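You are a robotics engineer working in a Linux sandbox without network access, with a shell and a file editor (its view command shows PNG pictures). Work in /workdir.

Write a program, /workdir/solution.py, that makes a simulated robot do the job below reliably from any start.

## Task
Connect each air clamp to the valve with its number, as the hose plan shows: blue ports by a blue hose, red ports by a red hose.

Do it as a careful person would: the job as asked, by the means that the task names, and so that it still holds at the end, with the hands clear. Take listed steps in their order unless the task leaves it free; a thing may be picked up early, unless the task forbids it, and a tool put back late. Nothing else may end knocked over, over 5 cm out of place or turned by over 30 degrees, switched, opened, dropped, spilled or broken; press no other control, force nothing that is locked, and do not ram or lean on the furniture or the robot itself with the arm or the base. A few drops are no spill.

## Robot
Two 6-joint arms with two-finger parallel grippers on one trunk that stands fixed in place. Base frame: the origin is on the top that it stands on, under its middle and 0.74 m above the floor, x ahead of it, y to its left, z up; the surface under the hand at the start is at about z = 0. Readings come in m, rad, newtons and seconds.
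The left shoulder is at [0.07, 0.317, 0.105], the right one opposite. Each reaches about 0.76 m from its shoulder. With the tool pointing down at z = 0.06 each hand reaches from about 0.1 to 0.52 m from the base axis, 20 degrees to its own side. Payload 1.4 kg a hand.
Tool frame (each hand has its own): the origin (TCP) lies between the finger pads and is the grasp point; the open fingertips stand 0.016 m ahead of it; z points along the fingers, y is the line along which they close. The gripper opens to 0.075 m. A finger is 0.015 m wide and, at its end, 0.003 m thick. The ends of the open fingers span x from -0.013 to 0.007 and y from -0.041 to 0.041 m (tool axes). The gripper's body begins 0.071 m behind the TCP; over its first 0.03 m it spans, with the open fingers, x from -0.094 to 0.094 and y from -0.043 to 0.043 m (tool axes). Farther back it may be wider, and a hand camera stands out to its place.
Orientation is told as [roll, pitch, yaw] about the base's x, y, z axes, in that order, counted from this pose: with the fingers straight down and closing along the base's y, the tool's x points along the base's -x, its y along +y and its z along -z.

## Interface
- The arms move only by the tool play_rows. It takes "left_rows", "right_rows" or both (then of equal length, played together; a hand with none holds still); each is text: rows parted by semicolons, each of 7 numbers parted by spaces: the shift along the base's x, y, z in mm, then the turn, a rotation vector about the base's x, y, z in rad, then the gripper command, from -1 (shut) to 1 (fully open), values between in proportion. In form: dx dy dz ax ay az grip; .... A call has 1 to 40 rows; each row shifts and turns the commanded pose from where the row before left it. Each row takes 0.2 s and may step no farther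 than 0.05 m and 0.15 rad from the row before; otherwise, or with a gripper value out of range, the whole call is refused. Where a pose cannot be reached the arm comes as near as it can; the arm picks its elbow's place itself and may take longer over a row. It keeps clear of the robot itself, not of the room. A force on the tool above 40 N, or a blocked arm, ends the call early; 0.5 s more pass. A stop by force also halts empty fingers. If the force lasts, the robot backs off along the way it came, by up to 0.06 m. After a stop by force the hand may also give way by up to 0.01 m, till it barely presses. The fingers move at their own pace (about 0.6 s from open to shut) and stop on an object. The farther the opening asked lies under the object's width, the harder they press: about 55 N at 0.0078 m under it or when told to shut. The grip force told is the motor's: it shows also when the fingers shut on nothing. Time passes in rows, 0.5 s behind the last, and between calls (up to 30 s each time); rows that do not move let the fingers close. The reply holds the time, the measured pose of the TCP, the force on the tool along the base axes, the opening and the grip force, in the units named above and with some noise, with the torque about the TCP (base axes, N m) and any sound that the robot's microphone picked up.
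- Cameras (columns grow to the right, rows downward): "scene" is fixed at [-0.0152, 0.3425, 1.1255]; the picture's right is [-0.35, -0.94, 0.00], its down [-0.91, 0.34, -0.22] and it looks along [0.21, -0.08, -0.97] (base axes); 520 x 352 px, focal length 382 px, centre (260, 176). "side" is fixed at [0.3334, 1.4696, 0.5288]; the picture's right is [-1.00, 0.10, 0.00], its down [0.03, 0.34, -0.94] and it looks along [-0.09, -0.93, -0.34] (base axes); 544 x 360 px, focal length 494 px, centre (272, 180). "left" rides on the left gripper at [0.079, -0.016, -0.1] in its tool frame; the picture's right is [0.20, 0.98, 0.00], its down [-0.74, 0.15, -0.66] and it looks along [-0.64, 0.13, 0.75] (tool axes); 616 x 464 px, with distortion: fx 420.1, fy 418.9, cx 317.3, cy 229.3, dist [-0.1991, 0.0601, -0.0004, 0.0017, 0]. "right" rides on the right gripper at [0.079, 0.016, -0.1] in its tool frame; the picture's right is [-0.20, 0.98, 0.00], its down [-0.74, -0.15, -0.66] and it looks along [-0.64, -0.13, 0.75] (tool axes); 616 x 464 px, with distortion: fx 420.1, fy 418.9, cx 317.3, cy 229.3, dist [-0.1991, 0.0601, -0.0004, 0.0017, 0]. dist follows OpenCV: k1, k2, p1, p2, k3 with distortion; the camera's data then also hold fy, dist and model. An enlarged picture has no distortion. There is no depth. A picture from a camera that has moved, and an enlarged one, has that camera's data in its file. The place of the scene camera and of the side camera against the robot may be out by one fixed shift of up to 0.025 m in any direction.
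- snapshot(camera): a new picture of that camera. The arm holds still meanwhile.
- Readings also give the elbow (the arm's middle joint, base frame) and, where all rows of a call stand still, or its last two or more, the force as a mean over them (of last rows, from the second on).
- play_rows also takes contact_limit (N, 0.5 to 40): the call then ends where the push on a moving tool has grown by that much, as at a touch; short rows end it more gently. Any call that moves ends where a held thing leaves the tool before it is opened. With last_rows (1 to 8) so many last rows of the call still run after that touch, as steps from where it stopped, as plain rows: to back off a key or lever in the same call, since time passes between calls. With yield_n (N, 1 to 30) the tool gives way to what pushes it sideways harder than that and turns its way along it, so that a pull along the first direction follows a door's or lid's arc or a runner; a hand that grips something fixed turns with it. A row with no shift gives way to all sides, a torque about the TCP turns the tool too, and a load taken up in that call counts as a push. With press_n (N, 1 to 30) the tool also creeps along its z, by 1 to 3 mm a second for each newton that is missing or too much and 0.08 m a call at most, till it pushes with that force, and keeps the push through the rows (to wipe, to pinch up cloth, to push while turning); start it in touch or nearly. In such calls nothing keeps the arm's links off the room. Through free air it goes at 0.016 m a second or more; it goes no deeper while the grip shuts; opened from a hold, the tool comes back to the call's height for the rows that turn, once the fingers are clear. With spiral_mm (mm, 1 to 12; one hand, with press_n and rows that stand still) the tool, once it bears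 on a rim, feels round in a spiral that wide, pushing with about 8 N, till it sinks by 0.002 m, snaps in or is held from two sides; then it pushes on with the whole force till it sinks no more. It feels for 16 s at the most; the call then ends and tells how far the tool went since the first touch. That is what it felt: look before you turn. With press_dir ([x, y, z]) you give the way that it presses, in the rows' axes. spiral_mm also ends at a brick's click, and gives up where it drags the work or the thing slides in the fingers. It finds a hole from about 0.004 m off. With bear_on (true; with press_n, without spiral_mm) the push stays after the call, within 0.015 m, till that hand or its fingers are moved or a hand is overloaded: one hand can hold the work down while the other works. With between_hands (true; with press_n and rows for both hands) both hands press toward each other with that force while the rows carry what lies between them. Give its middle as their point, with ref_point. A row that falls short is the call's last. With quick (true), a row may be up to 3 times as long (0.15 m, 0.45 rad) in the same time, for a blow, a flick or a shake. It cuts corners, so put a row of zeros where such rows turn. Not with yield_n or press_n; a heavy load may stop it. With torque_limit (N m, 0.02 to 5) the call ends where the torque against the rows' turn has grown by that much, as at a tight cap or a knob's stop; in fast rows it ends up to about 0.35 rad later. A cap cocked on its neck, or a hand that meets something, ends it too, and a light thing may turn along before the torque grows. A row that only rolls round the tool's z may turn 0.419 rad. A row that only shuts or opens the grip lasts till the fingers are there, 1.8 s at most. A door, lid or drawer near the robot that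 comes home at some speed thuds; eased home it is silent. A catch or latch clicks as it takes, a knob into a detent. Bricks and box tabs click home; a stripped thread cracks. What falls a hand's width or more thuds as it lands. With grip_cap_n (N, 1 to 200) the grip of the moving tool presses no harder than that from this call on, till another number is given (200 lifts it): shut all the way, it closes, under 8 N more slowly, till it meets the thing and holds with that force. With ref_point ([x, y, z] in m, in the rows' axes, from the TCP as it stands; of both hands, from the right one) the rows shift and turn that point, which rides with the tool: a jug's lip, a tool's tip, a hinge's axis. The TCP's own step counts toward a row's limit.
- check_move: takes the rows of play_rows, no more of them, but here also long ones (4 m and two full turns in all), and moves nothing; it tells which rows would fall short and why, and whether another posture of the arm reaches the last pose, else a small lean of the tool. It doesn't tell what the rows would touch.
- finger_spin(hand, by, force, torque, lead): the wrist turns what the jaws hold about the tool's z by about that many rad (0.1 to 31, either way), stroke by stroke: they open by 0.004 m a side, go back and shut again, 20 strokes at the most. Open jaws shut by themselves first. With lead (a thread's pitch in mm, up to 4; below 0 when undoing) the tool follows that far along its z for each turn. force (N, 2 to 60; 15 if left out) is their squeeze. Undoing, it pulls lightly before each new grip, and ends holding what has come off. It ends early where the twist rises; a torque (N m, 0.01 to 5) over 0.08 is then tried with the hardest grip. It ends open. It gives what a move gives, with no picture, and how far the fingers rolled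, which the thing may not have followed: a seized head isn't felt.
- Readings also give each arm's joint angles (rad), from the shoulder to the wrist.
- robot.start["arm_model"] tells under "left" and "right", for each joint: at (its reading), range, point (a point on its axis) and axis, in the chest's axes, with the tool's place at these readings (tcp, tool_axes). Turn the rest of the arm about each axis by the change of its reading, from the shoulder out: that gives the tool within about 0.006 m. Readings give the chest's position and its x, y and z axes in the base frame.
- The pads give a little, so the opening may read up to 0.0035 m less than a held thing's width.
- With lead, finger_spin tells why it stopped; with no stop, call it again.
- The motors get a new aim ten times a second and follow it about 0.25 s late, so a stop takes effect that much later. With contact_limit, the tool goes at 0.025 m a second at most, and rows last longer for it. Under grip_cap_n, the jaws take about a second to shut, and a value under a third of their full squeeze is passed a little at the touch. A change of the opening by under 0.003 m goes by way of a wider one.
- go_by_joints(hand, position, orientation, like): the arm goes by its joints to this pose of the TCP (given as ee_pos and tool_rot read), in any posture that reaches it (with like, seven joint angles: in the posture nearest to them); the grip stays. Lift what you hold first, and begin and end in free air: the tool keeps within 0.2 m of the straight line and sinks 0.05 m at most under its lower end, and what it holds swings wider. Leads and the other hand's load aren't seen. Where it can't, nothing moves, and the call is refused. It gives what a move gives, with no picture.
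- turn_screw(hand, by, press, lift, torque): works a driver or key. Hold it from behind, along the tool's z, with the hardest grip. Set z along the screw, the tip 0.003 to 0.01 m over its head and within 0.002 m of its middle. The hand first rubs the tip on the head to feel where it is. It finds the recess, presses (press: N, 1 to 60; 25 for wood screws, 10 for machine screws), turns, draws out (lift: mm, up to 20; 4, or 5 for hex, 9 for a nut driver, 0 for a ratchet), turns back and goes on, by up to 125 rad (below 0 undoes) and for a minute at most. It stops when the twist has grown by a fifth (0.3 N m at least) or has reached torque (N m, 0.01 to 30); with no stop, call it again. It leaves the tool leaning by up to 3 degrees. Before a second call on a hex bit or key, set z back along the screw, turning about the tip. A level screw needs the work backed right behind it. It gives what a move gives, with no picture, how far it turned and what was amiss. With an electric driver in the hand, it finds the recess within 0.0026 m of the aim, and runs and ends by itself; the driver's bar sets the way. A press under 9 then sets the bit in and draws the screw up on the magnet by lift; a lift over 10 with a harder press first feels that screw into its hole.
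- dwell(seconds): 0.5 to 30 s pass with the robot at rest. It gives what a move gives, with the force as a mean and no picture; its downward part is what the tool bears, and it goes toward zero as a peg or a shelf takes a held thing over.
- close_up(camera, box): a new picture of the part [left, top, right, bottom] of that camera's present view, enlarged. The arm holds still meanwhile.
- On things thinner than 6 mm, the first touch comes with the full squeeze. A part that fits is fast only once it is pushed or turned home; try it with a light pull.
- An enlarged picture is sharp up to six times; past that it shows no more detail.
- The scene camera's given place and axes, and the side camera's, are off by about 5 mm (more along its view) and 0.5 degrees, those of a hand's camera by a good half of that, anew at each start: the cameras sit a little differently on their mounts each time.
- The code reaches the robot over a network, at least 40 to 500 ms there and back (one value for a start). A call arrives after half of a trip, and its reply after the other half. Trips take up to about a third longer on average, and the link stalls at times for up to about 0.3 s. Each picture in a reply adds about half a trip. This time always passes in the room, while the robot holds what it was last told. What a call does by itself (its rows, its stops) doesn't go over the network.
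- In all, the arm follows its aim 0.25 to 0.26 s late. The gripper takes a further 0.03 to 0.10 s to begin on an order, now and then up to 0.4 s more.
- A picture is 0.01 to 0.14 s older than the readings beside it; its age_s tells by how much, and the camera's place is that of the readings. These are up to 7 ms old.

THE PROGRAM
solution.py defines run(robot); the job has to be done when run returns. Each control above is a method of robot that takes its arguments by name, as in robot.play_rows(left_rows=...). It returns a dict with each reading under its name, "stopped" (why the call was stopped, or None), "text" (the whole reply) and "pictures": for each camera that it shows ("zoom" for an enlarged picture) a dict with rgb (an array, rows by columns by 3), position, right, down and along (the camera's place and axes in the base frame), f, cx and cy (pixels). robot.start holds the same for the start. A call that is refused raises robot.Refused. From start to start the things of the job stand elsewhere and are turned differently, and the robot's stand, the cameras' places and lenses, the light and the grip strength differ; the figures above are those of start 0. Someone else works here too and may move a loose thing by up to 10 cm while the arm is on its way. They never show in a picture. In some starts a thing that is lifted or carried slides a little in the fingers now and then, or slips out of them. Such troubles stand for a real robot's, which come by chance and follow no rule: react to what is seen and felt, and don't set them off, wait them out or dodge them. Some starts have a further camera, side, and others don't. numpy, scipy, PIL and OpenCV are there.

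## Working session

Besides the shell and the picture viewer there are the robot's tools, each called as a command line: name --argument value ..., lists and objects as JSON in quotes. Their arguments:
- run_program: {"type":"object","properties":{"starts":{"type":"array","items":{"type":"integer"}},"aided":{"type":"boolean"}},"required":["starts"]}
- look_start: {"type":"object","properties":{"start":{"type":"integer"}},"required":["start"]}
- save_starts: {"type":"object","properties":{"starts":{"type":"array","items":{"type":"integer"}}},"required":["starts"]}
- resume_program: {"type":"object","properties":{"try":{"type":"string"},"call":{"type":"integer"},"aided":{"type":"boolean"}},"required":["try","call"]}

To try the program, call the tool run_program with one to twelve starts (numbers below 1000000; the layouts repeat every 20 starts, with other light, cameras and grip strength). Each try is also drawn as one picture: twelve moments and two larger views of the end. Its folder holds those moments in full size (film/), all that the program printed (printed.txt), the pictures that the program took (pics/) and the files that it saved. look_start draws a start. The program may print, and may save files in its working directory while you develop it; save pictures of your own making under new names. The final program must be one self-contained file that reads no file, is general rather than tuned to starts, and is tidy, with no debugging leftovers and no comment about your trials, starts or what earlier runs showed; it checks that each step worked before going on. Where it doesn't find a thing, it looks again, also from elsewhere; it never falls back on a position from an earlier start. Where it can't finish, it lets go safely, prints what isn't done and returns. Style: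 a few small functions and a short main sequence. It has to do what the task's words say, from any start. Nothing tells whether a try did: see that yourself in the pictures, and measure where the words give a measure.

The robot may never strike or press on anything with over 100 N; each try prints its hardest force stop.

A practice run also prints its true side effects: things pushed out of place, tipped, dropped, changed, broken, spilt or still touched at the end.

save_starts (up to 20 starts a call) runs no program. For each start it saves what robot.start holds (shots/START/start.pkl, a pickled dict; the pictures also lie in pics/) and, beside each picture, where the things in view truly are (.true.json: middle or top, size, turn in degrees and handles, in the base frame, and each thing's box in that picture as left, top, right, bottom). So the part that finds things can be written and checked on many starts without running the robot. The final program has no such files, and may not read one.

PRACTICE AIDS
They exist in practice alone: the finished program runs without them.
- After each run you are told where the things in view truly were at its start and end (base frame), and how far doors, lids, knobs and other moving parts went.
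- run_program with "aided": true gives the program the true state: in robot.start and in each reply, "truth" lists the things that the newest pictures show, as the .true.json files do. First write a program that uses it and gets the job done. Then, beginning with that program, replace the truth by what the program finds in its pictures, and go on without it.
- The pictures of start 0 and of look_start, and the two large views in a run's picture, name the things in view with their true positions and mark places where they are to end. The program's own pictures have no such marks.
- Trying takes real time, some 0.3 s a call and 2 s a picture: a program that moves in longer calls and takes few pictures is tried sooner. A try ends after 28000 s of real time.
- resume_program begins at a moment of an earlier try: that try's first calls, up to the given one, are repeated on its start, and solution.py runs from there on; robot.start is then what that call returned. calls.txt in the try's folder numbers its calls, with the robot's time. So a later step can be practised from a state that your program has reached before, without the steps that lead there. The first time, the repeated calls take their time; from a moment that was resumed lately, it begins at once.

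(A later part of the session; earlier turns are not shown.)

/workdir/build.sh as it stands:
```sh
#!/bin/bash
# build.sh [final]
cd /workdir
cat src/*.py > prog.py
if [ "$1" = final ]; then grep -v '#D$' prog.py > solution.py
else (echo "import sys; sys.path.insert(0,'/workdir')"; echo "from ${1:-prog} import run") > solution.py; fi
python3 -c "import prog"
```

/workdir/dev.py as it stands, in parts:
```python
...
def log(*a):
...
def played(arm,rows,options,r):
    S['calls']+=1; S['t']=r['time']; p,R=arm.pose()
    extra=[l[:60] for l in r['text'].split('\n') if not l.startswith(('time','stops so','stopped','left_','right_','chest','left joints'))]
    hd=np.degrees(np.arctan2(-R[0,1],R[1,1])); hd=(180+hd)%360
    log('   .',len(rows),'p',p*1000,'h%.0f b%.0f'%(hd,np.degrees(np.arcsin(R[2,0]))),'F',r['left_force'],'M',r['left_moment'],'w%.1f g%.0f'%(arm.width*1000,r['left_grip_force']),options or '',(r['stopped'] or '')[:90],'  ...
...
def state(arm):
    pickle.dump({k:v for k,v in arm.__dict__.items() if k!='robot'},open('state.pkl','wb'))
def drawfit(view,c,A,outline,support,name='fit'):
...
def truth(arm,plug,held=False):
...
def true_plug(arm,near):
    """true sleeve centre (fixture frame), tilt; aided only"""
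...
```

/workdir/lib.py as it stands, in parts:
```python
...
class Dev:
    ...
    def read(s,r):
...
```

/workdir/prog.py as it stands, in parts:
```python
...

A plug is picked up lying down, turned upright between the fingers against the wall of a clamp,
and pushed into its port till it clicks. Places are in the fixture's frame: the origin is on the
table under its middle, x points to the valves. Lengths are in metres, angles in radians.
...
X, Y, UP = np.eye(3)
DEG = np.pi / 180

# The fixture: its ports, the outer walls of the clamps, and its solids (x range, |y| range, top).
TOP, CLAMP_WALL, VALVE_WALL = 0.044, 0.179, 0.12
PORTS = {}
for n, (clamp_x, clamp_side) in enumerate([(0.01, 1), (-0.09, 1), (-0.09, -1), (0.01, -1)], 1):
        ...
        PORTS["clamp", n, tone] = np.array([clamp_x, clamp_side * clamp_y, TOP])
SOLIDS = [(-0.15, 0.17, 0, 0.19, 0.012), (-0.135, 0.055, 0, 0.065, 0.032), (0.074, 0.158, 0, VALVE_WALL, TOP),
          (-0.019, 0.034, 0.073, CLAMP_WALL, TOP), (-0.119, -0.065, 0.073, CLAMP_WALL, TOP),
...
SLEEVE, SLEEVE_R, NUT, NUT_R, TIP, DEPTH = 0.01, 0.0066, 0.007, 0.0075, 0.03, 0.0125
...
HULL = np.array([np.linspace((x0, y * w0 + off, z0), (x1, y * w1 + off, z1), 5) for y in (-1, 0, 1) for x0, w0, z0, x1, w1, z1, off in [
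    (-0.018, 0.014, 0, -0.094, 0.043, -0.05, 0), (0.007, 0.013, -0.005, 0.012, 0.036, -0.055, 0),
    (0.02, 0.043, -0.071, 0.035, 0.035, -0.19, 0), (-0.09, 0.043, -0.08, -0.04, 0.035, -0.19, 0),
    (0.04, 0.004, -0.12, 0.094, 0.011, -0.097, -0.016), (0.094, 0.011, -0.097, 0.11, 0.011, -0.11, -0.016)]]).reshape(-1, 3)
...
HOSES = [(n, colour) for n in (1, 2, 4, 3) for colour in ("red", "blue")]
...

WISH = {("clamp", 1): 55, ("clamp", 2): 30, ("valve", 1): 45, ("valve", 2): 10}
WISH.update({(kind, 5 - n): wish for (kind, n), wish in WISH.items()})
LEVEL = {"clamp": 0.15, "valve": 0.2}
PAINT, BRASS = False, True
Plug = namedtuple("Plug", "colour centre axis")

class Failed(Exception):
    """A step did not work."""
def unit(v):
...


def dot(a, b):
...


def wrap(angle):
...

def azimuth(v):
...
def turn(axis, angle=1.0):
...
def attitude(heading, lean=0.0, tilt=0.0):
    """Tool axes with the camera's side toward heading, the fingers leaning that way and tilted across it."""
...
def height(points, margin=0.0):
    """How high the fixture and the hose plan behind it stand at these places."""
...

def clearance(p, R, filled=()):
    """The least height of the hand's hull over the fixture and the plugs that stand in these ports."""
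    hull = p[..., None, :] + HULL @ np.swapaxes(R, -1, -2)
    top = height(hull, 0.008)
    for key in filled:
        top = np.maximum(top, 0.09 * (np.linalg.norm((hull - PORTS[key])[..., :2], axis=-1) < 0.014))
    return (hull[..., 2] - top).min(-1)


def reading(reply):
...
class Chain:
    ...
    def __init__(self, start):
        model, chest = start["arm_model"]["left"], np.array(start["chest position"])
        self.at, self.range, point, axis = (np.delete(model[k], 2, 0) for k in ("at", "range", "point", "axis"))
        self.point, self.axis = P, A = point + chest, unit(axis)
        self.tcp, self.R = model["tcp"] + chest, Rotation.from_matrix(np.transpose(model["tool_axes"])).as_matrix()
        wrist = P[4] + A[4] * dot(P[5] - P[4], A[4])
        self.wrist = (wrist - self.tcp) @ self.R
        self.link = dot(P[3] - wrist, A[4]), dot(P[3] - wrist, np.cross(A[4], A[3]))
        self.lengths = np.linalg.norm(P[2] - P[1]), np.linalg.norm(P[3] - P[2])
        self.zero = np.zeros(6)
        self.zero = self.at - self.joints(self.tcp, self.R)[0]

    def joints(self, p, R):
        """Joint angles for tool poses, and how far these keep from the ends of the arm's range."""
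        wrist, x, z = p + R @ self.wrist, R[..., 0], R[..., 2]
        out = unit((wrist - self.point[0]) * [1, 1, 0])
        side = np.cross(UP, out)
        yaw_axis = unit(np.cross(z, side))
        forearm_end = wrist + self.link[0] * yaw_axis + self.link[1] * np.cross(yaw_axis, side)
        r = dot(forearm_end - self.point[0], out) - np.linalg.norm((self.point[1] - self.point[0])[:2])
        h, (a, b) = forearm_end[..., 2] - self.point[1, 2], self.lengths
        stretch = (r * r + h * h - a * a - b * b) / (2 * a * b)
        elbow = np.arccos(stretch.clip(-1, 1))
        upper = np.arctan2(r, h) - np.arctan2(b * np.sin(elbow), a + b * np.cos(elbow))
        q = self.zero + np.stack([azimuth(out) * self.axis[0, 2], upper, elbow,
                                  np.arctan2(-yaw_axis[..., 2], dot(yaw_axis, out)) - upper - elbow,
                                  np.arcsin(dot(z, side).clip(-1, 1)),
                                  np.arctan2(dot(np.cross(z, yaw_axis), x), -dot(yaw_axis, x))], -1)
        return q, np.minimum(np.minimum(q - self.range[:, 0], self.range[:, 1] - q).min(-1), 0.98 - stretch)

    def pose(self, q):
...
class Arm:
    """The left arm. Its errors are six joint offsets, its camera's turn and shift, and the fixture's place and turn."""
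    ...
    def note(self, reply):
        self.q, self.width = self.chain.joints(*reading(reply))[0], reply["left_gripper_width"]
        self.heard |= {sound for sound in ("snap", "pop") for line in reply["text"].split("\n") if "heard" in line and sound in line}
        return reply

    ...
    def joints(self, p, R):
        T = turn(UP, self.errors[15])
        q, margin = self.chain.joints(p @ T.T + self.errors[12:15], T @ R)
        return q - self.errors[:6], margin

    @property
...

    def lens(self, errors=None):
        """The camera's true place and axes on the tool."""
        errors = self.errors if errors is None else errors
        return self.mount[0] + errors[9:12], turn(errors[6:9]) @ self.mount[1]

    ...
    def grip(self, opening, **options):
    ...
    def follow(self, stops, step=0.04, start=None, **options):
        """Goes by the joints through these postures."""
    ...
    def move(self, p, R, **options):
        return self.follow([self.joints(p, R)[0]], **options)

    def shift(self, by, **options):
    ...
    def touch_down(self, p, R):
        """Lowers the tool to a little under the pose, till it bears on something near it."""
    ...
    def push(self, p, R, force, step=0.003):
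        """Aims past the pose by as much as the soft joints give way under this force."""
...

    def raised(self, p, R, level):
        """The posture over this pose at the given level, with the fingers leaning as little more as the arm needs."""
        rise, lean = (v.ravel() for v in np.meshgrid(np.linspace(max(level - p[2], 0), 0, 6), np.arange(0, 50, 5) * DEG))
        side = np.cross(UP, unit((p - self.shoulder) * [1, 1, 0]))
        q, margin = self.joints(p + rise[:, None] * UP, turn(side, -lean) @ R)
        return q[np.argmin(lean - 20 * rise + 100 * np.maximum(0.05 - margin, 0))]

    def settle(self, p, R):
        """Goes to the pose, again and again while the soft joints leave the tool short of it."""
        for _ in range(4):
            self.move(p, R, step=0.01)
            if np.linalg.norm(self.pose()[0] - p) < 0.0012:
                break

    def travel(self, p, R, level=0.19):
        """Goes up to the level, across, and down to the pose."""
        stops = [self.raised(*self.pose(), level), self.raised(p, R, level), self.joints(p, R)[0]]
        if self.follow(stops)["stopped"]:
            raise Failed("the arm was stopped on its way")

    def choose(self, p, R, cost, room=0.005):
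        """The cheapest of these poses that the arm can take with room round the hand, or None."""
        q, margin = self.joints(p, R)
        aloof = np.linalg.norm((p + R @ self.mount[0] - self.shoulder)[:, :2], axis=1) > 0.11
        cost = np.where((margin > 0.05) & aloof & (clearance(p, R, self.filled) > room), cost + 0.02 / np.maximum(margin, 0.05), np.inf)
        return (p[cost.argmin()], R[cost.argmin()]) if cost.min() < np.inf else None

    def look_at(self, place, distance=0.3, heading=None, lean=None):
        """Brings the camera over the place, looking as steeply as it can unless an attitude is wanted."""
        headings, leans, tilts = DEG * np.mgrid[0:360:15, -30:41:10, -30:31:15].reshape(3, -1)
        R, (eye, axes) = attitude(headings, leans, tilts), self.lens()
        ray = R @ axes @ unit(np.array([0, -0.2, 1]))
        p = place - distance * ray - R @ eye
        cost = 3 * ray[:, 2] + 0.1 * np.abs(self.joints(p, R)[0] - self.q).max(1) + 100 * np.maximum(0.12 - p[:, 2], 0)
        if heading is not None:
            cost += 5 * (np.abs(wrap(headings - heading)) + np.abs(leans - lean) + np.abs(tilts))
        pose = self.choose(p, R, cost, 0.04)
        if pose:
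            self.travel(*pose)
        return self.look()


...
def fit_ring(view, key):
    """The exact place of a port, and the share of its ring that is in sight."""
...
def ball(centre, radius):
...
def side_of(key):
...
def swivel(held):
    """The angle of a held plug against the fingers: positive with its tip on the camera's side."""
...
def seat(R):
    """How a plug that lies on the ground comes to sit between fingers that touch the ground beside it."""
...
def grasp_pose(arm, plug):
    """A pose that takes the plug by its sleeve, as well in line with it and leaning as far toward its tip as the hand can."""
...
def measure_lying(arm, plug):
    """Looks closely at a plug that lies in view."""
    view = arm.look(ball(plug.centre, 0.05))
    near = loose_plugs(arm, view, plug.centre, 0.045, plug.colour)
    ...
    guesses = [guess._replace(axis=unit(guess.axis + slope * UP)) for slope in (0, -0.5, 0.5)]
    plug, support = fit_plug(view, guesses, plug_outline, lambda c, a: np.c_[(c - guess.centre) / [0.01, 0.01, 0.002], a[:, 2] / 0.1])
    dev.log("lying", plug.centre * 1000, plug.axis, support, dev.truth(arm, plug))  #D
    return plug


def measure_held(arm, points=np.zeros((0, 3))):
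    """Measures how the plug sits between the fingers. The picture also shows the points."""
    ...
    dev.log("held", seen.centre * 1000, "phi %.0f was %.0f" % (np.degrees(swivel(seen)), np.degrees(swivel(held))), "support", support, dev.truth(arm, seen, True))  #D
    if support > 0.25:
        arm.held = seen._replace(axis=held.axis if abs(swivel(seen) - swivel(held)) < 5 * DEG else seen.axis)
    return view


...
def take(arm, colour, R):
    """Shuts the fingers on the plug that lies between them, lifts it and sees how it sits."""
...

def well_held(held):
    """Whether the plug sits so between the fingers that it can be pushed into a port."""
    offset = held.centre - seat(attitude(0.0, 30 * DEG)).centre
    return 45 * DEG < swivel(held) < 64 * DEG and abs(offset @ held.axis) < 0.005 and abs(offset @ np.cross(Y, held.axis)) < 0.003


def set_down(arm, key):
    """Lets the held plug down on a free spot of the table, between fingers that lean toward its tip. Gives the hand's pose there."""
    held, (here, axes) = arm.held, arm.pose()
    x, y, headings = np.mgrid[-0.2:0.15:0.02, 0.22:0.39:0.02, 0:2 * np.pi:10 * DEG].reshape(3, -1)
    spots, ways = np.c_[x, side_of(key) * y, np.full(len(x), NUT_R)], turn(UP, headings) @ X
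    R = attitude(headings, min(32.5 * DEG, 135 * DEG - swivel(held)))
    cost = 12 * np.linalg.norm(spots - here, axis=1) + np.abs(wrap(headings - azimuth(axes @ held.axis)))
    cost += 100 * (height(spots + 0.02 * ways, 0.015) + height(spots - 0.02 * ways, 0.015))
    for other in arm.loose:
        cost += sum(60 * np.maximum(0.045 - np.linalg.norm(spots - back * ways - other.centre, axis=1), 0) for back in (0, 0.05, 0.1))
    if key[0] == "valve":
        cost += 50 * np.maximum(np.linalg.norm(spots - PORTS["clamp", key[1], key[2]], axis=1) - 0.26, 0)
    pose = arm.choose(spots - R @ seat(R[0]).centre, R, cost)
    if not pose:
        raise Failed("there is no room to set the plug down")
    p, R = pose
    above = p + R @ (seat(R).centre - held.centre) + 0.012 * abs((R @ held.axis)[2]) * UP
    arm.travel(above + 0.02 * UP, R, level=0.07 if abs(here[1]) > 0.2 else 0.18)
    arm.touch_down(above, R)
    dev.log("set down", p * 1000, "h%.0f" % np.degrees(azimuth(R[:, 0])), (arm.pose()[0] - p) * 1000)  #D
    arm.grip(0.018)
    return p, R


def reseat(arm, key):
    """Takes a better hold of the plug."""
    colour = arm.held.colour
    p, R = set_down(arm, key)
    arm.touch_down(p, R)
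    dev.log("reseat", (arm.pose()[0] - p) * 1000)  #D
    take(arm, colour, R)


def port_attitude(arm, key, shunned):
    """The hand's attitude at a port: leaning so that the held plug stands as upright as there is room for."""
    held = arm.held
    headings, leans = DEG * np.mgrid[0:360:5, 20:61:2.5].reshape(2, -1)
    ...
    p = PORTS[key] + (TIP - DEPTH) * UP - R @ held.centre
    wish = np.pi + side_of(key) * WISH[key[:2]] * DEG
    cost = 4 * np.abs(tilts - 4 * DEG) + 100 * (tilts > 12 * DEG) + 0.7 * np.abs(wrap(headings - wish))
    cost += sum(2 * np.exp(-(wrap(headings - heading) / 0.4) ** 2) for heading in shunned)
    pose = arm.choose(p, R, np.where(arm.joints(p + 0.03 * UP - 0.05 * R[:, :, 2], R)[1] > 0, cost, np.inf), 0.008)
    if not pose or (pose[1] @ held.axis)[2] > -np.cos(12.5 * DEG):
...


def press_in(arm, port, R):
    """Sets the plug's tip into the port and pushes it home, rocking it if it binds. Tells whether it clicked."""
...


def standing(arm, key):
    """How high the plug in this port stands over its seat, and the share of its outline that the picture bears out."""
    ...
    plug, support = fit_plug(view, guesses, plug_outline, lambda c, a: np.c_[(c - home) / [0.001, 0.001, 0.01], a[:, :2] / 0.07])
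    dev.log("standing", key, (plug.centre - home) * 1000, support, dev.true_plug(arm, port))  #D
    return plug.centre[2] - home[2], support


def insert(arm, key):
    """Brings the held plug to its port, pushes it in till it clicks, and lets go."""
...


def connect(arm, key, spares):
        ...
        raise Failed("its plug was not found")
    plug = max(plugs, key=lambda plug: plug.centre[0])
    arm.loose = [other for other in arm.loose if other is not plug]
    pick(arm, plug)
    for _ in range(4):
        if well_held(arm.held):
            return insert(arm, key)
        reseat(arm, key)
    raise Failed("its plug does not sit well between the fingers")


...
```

```bash
cd /workdir && cp -r src src_old2 && python3 - <<'E'
import re
s=open('src/a_core.py').read()
def sub(a,b):
    global s
    assert s.count(a)==1,(a,s.count(a))
    s=s.replace(a,b)
sub('''A plug is picked up lying down, turned upright between the fingers against the wall of a clamp,
and pushed into its port till it clicks. Places are''','''A lying plug is taken with the fingers leaning toward its tip. Leaning the other way, they hold it
upright and push it into its port till it clicks. Places are''')
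sub('''# The fixture: its ports, the outer walls of the clamps, and its solids (x range, |y| range, top).
TOP, CLAMP_WALL, VALVE_WALL = 0.044, 0.179, 0.12
''','''# The fixture: its ports and its solids (x range, |y| range, top).
TOP = 0.044
''')
sub("0, VALVE_WALL, TOP)","0, 0.12, TOP)")
s=s.replace("CLAMP_WALL","0.179")
sub('''WISH = {("clamp", 1): 55, ("clamp", 2): 30, ("valve", 1): 45, ("valve", 2): 10}
WISH.update({(kind, 5 - n): wish for (kind, n), wish in WISH.items()})
''','''# The best heading of the hand at each port (degrees), and the level at which it comes there.
HEADING = {"clamp": {1: 235, 2: 250, 3: 130, 4: 125}, "valve": {1: 225, 2: 190, 3: 170, 4: 135}}
''')
sub("self.zero = self.at - self.joints(self.tcp, self.R)[0]","self.zero = self.at - self.joints(self.tcp, self.R)")
sub('''        """Joint angles for tool poses, and how far these keep from the ends of the arm's range."""
''','''        """Joint angles for tool poses."""
''')
sub('''        stretch = (r * r + h * h - a * a - b * b) / (2 * a * b)
        elbow = np.arccos(stretch.clip(-1, 1))
''','''        elbow = np.arccos(np.clip((r * r + h * h - a * a - b * b) / (2 * a * b), -1, 1))
''')
sub('''        q = self.zero + np.stack([azimuth(out) * self.axis[0, 2], upper, elbow,
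                                  np.arctan2(-yaw_axis[..., 2], dot(yaw_axis, out)) - upper - elbow,
                                  np.arcsin(dot(z, side).clip(-1, 1)),
                                  np.arctan2(dot(np.cross(z, yaw_axis), x), -dot(yaw_axis, x))], -1)
        return q, np.minimum(np.minimum(q - self.range[:, 0], self.range[:, 1] - q).min(-1), 0.98 - stretch)
''','''        return self.zero + np.stack([azimuth(out) * self.axis[0, 2], upper, elbow,
                                     np.arctan2(-yaw_axis[..., 2], dot(yaw_axis, out)) - upper - elbow,
                                     np.arcsin(dot(z, side).clip(-1, 1)),
                                     np.arctan2(dot(np.cross(z, yaw_axis), x), -dot(yaw_axis, x))], -1)
''')
sub("self.chain.joints(*reading(reply))[0]","self.chain.joints(*reading(reply))")
sub('''        T = turn(UP, self.errors[15])
        q, margin = self.chain.joints(p @ T.T + self.errors[12:15], T @ R)
        return q - self.errors[:6], margin
''','''        """Joint angles for true tool poses, and how far they keep from the joints' ends, full stretch and the arm's own foot."""
        T, (low, high) = turn(UP, self.errors[15]), self.chain.range.T
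        q = self.chain.joints(p @ T.T + self.errors[12:15], T @ R) - self.errors[:6]
        aloof = [2 * (np.linalg.norm((p + R @ part - self.shoulder)[..., :2], axis=-1) - 0.105) for part in (self.mount[0], self.chain.wrist)]
        return q, np.min([(q - low).min(-1), (high - q).min(-1), 0.5 * (q[..., 2] - 0.45), *aloof], 0)
''')
sub('''        return self.follow([self.joints(p, R)[0]], **options)
''','''        return self.follow([self.posture(p, R)], **options)
''')
a=s.index("    def raised("); b=s.index("    def settle(")
s=s[:a]+s[b:]
sub('''    def lens(''','''    def posture(self, p, R, level=0.0):
        """Joint angles for the pose, raised to the level, with the fingers leaning outward as little as the arm needs."""
        rise, lean = (v.ravel() for v in np.meshgrid(np.linspace(max(level - p[2], 0), 0, 6), np.arange(50) * DEG))
        side = np.cross(UP, unit((p - self.shoulder) * [1, 1, 0]))
        q, margin = self.joints(p + rise[:, None] * UP, turn(side, -lean) @ R)
        return q[np.argmin(lean - 20 * rise + 20 * np.maximum(0.04 - margin, 0))]

    def lens(''')
sub('''            self.move(p, R, step=0.01)
            if np''','''            if self.move(p, R, step=0.01)["stopped"]:
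                raise Failed("the hand met something")
            if np''')
sub('''        stops = [self.raised(*self.pose(), level), self.raised(p, R, level), self.joints(p, R)[0]]
        if self.follow(stops)["stopped"]:
''','''        stops = [self.posture(*self.pose(), level), self.posture(p, R, level), self.posture(p, R)]
        if self.follow(stops)["stopped"] or np.abs(self.q - stops[-1]).max() > 0.15:
''')
a=s.index("    def choose("); b=s.index("    def look_at(")
s=s[:a]+'''    def strain(self, p, R, room=0.005):
        """A cost for poses: small where arm and hand have room to spare, endless where they have none."""
        margin, (tight, wide) = self.joints(p, R)[1], (clearance(p, R, self.filled, beside) > room for beside in (0.008, 0.014))
        return np.where((margin > 0.05) & tight, 0.02 / np.maximum(margin, 0.05) + 0.6 * ~wide, np.inf)

    def choose(self, p, R, cost, room=0.005):
        """The cheapest of these poses that the arm can take with room round the hand, or None."""
        cost = cost + self.strain(p, R, room)
        return (p[cost.argmin()], R[cost.argmin()]) if cost.min() < np.inf else None

'''+s[b:]
sub('''def clearance(p, R, filled=()):
    """The least height of the hand's hull over the fixture and the plugs that stand in these ports."""
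    hull = p[..., None, :] + HULL @ np.swapaxes(R, -1, -2)
    top = height(hull, 0.008)
''','''def clearance(p, R, filled, margin):
    """The least height of the hand's hull over the fixture and the plugs that stand in the filled ports."""
    hull = p[..., None, :] + HULL @ np.swapaxes(R, -1, -2)
    top = height(hull, margin)
''')
sub("axis=-1) < 0.014))","axis=-1) < 0.006 + margin))")
open('src/a_core.py','w').write(s)

s=open('src/d_steps.py').read()
sub('''    dev.log("lying", plug.centre * 1000, plug.axis, support, dev.truth(arm, plug))  #D
    return plug
''','''    dev.log("lying", plug.centre * 1000, plug.axis, support, dev.truth(arm, plug))  #D
    return plug if support > 0.35 else guess
''')
sub('''    if support > 0.25:
        arm.held = seen._replace(axis=held.axis if abs(swivel(seen) - swivel(held)) < 5 * DEG else seen.axis)
''','''    if support < 0.25:
        raise Failed("the plug is not seen between the fingers")
    arm.held = seen._replace(axis=held.axis if abs(swivel(seen) - swivel(held)) < 3 * DEG else seen.axis)
''')
sub('''def well_held(held):
    """Whether the plug sits so between the fingers that it can be pushed into a port."""
    offset = held.centre - seat(attitude(0.0, 30 * DEG)).centre
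    return 45 * DEG < swivel(held) < 64 * DEG and abs(offset @ held.axis) < 0.005 and abs(offset @ np.cross(Y, held.axis)) < 0.003
''','''def well_held(arm):
    """Whether the plug sits so between the fingers that it can be pushed into a port."""
    axis, offset = arm.held.axis, arm.held.centre - seat(attitude(0.0, LEAN)).centre
    return arm.width > 0.0125 and 45 * DEG < swivel(arm.held) < 65 * DEG and abs(offset @ axis) < 0.005 and abs(offset @ np.cross(Y, axis)) < 0.003
''')
a=s.index("def set_down("); b=s.index("def port_attitude(")
s=s[:a]+'''def set_down(arm, key):
    """Lays the held plug flat on a free spot of the table where it can be taken well. Gives its place and its heading."""
    held, (here, axes) = arm.held, arm.pose()
    x, y, headings = np.mgrid[-0.2:0.15:0.02, 0.22:0.39:0.02, 0:2 * np.pi:10 * DEG].reshape(3, -1)
    spots, ways = np.c_[x, side_of(key) * y, np.full(len(x), NUT_R)], turn(UP, headings) @ X
    flat, leaning = attitude(headings, np.clip(93 * DEG - swivel(held), -40 * DEG, LEAN)), attitude(headings, LEAN)
    cost = 12 * np.linalg.norm(spots - here, axis=1) + np.abs(wrap(headings - azimuth(axes @ held.axis)))
    cost += 100 * (height(spots + 0.02 * ways, 0.015) + height(spots - 0.02 * ways, 0.015))
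    for other in arm.loose:
        cost += sum(60 * np.maximum(0.045 - np.linalg.norm(spots - back * ways - other.centre, axis=1), 0) for back in (0, 0.05, 0.1))
    if key[0] == "valve":
        cost += 50 * np.maximum(np.linalg.norm(spots - PORTS["clamp", key[1], key[2]], axis=1) - 0.26, 0)
    pose = arm.choose(spots - flat @ held.centre + 0.003 * UP, flat, cost + arm.strain(spots - leaning @ seat(leaning[0]).centre, leaning))
    if not pose:
        raise Failed("there is no room to set the plug down")
    p, R = pose
    arm.travel(p + 0.017 * UP, R, level=0.07 if abs(here[1]) > 0.2 else 0.18)
    arm.touch_down(p - 0.003 * UP, R)
    dev.log("set down", p * 1000, "h%.0f" % np.degrees(azimuth(R[:, 0])), (arm.pose()[0] - p) * 1000)  #D
    arm.grip(0.018)
    return (arm.pose()[0] + R @ held.centre) * [1, 1, 0] + NUT_R * UP, R


def reseat(arm, key):
    """Takes a better hold of the plug: it lies between the open fingers while they lean over."""
    colour = arm.held.colour
    spot, flat = set_down(arm, key)
    attitudes = attitude(azimuth(flat[:, 0]), np.linspace(np.arcsin(flat[2, 0]), LEAN, 6))
    places = [spot - R @ seat(R).centre for R in attitudes]
    arm.follow([arm.posture(p + 0.004 * UP, R) for p, R in zip(places, attitudes)])
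    arm.touch_down(places[-1], attitudes[-1])
    dev.log("reseat", (arm.pose()[0] - places[-1]) * 1000)  #D
    take(arm, colour, attitudes[-1])


'''+s[b:]
sub('''    wish = np.pi + side_of(key) * WISH[key[:2]] * DEG
    cost = 4 * np.abs(tilts - 4 * DEG) + 100 * (tilts > 12 * DEG) + 0.7 * np.abs(wrap(headings - wish))
''','''    cost = 4 * np.abs(tilts - 4 * DEG) + 100 * (tilts > 12 * DEG) + 0.7 * np.abs(wrap(headings - HEADING[key[0]][key[1]] * DEG))
''')
sub("np.where(arm.joints(p + 0.03 * UP - 0.05 * R[:, :, 2], R)[1] > 0, cost, np.inf)","np.where(arm.joints(p - 0.05 * R[:, :, 2], R)[1] > 0.03, cost, np.inf)")
a=s.index("def standing("); b=s.index("def insert(")
standing=s[a:b]; s=s[:a]
standing=standing.replace("guesses, plug_outline,","guesses, held_outline if arm.held else plug_outline,").replace('dev.log("standing",','dev.log("gap" if arm.held else "standing",')
a=s.index("def press_in(")
s=s[:a]+standing+'''def enter(arm, port, R):
    """Sets the plug's tip onto the port and presses lightly. Tells whether it went in."""
    tip = arm.held.centre + TIP * arm.held.axis
    p, axis = port - R @ tip, R @ arm.held.axis
    arm.settle(p - 0.005 * axis, R)
    arm.aim = arm.q
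    arm.off = lambda: (arm.pose()[0] - p) @ attitude(azimuth(R[:, 0])) * [1000, 1000, -1000]  #D
    dev.log("before", arm.off())  #D
    arm.push(p + 0.002 * axis, R, 0 * axis)
    dev.log("near", arm.off())  #D
    arm.push(arm.pose()[0], R, 5 * axis)
    dev.log("caught", arm.off())  #D
    arm.push(arm.pose()[0], R, -9 * UP, step=0.005)
    dev.log("press 9", arm.off(), dev.true_plug(arm, port))  #D
    return arm.pose()[0][2] < p[2] - 0.0055


def press_home(arm, key, R):
    """Pushes the entered plug home, harder and rocking it if it binds. Tells whether it clicked or is seen to be home."""
    tip, arm.heard = arm.held.centre + TIP * arm.held.axis, set()
    place = (arm.pose()[0] + R @ tip) * [1, 1, 0] + (TOP - DEPTH) * UP
    for force, rock, sway in ((16, 0, 0), (21, 0, 0), (24, -2, 0), (24, 2, 3), (24, 1, -3)):
        A = R @ turn(Y, rock * DEG) @ turn(np.cross(Y, arm.held.axis), sway * DEG)
        stopped = arm.push(place - A @ tip, A, -force * UP, step=0.005)["stopped"]
        dev.log("press", force, rock, sway, arm.off(), arm.heard, dev.true_plug(arm, PORTS[key]))  #D
        if stopped or "snap" in arm.heard or (arm.pose()[0] + A @ tip)[2] > TOP - 0.01:
            break
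    if not stopped:
        arm.push(place - A @ tip, A, -4 * UP, step=0.02)
    if "snap" in arm.heard:
        return True
    gap, support = standing(arm, key)
    return gap < 0.0015 and support > 0.4


def insert(arm, key):
    """Brings the held plug to its port, pushes it home and lets go. Tells whether its hold was good enough for that."""
    shunned, R, sweep = [], None, 0.04
    for ahead in (0.001, 0.001, 0, -0.001, 0.002, 0.001, -0.002, 0.003):
        if not well_held(arm):
            return False
        before, R = R, port_attitude(arm, key, shunned)
        p = PORTS[key] + 0.014 * UP - R @ (arm.held.centre + TIP * arm.held.axis)
        if before is None or abs(wrap(azimuth(R[:, 0]) - azimuth(before[:, 0]))) > 0.3:
            arm.travel(p - sweep * R[:, 2] + (0.04 - sweep) * UP, R, level=LEVEL[key[0]])
        arm.settle(p, R)
        port, sight = fit_ring(measure_held(arm, ball(PORTS[key], 0.02)), key)
        dev.log("ring", key, "h%.0f b%.0f" % (np.degrees(azimuth(R[:, 0])), np.degrees(np.arcsin(R[2, 0]))), (port - PORTS[key]) * 1000, sight)  #D
        if sight < 0.4 and len(shunned) < 2:
            shunned.append(azimuth(R[:, 0]))
        elif well_held(arm) and (R @ arm.held.axis)[2] < -np.cos(13 * DEG):
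            entered = enter(arm, (port if sight > 0.25 else PORTS[key]) + ahead * unit(R[:, 0] * [1, 1, 0]), R)
            if entered and press_home(arm, key, R):
                arm.filled.add(key)
                arm.grip(0.026)
                arm.shift(-0.05 * R[:, 2], step=0.02)
                standing(arm, key)
                return True
            dev.log("MISSED")  #D
            arm.shift(0.03 * UP, step=0.01)
            measure_held(arm)
            if entered or ahead < 0:
                R, sweep = None, 0.02 - sweep
    raise Failed("the plug did not click in")
'''
open('src/d_steps.py','w').write(s)

s=open('src/a_core.py').read()
sub('PAINT, BRASS = False, True\n','LEAN = 33 * DEG\nPAINT, BRASS = False, True\n')
open('src/a_core.py','w').write(s)

s=open('src/z_main.py').read()
sub('''    plug = max(plugs, key=lambda plug: plug.centre[0])
''','''    plug = max(plugs, key=lambda plug: plug.centre[0] + bool(grasp_pose(arm, plug)))
''')
sub('''        if well_held(arm.held):
            return insert(arm, key)
''','''        if insert(arm, key):
            return
''')
open('src/z_main.py','w').write(s)
s=open('dev.py').read()
s=s.replace("if k!='robot'}","if k not in('robot','off')}")
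s=s.replace("extra=[l[:60]","extra=[l[:140]")
open('dev.py','w').write(s)
E
./build.sh && cat > t17.py <<'E'
import pickle,json,glob,numpy as np,prog
from prog import *
class R0: pass
def arm_for(s):
    r=R0(); r.start=pickle.load(open('shots/%d/start.pkl'%s,'rb')); a=Arm(r); a.errors[12:15]=[0.355,0.25,0]; return a
if __name__=='__main__':
  a=arm_for(0); a.held=seat(attitude(0.0,LEAN))
  for key in [(kind,n,c) for n,c in HOSES for kind in('clamp','valve')]:
    out=[]
    for phi in (50,57,63):
        a.held=seat(attitude(0.0,(90-phi)*DEG))
        try:
            R=port_attitude(a,key,[]); p=PORTS[key]+(TIP-DEPTH)*UP-R@a.held.centre; q,m=a.joints(p,R)
            out.append('h%.0f b%.0f m%.2f q2 %.2f'%(np.degrees(azimuth(R[:,0]))%360,np.degrees(np.arcsin(R[2,0])),m,q[1]))
        except Failed: out.append('none')
    print(key,out); a.filled.add(key)
  for s in range(20):
    T=[t for f in sorted(glob.glob('shots/%d/pics/*.true.json'%s)) for t in (lambda d:d if isinstance(d,list) else d['things'])(json.load(open(f))) if 'plug' in t['name']]
    seen=[];out=[];a.filled=set()
    for t in sorted(T,key=lambda t:(t['centre'][1]<0.25,t['centre'][0])):
        c=np.array(t['centre'])-[0.355,0.25,0]
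        if any(np.linalg.norm(c-o)<0.005 for o in seen): continue
        seen.append(c); ax=turn(UP,(t['yaw']+90)*DEG)@X; plug=Plug('red',c-0.0065*ax,ax); g=grasp_pose(a,plug)
        out.append('--' if not g else '%.0f%s'%(np.degrees(np.arcsin(g[1][2,0])),'/%.0f'%np.degrees(np.arcsin(abs(ax@g[1][:,1]))) if abs(ax@g[1][:,1])>0.2 else ''))
    print(s,' '.join(out))
E
python3 t17.py
```

```text
('clamp', 1, 'red') ['h235 b-45 m0.27 q2 -0.18', 'h245 b-53 m0.30 q2 -0.13', 'h245 b-55 m0.30 q2 -0.13']
('valve', 1, 'red') ['h225 b-45 m0.51 q2 0.27', 'h230 b-52 m0.53 q2 0.27', 'h215 b-55 m0.47 q2 0.16']
('clamp', 1, 'blue') ['h235 b-45 m0.28 q2 -0.17', 'h235 b-50 m0.28 q2 -0.20', 'h235 b-55 m0.26 q2 -0.22']
('valve', 1, 'blue') ['h225 b-45 m0.44 q2 0.15', 'h215 b-53 m0.40 q2 0.05', 'h215 b-55 m0.40 q2 0.04']
('clamp', 2, 'red') ['h250 b-45 m0.14 q2 -0.49', 'h250 b-53 m0.12 q2 -0.52', 'h250 b-55 m0.12 q2 -0.52']
('valve', 2, 'red') ['h190 b-45 m0.42 q2 0.15', 'h190 b-53 m0.42 q2 0.10', 'h190 b-55 m0.42 q2 0.09']
('clamp', 2, 'blue') ['h250 b-45 m0.14 q2 -0.45', 'h250 b-50 m0.13 q2 -0.44', 'h250 b-55 m0.13 q2 -0.42']
('valve', 2, 'blue') ['h190 b-45 m0.35 q2 0.03', 'h190 b-53 m0.35 q2 -0.02', 'h190 b-55 m0.35 q2 -0.04']
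('clamp', 4, 'red') ['h125 b-45 m0.27 q2 -0.08', 'h105 b-53 m0.33 q2 -0.01', 'h105 b-55 m0.33 q2 -0.01']
('valve', 4, 'red') ['h135 b-45 m0.47 q2 0.28', 'h135 b-53 m0.46 q2 0.23', 'h135 b-55 m0.47 q2 0.22']
('clamp', 4, 'blue') ['h125 b-45 m0.25 q2 -0.13', 'h125 b-50 m0.24 q2 -0.17', 'h125 b-55 m0.24 q2 -0.20']
('valve', 4, 'blue') ['h135 b-45 m0.40 q2 0.16', 'h135 b-53 m0.40 q2 0.11', 'h135 b-55 m0.40 q2 0.10']
('clamp', 3, 'red') ['h130 b-45 m0.11 q2 -0.46', 'h140 b-52 m0.11 q2 -0.55', 'h140 b-60 m0.12 q2 -0.64']
('valve', 3, 'red') ['h170 b-45 m0.42 q2 0.17', 'h165 b-53 m0.41 q2 0.11', 'h165 b-55 m0.41 q2 0.10']
('clamp', 3, 'blue') ['h115 b-45 m0.08 q2 -0.49', 'h115 b-50 m0.08 q2 -0.54', 'h160 b-60 m0.10 q2 -0.68']
('valve', 3, 'blue') ['h170 b-45 m0.35 q2 0.05', 'h170 b-53 m0.35 q2 -0.01', 'h170 b-55 m0.35 q2 -0.02']
0 33 33 28 27 28 28 -8 -18 12 12
1 28 28 12 12 28 27 -7 -28 33 27
2 32 32 33 33 27 7 27 26 33 33
3 33 33 28 28 28 28 -22 2 12 12
4 33 33 33 33 28 28 -13 -27 28 28
5 33 12 12 28 27 -17 -17 28 28 28
6 17 17 28 28 28 28 -22 -12 28 28
7 33 33 28 27 27 7 27 27/15 28 28
8 28 28 28 28 28 27 -27 -17 12 12
9 32 33 32 27 7 7 27 32 28 27
10 33 33 28 28 28 28 27/15 26/14 12 12
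11 33 33 28 28 28 27 27 26 28 28
12 27 28 28 7 2 33/15 27/15 12 12 2
13 33 33 28 28 2 2 -22 -17 27 27
14 32 32 28 28 2 -2 -7 27/15 33 28
15 28 28 28 28 28 28 33 27 28 28
16 28 28 33 33 27 27 28 27 33 33
17 33 33 28 12 7 2 -13 -12 32 27
18 27 27 28 28 27 27 -17 -28 28 28
19 33 33 33 33 27 7 26 -2 27 28
```

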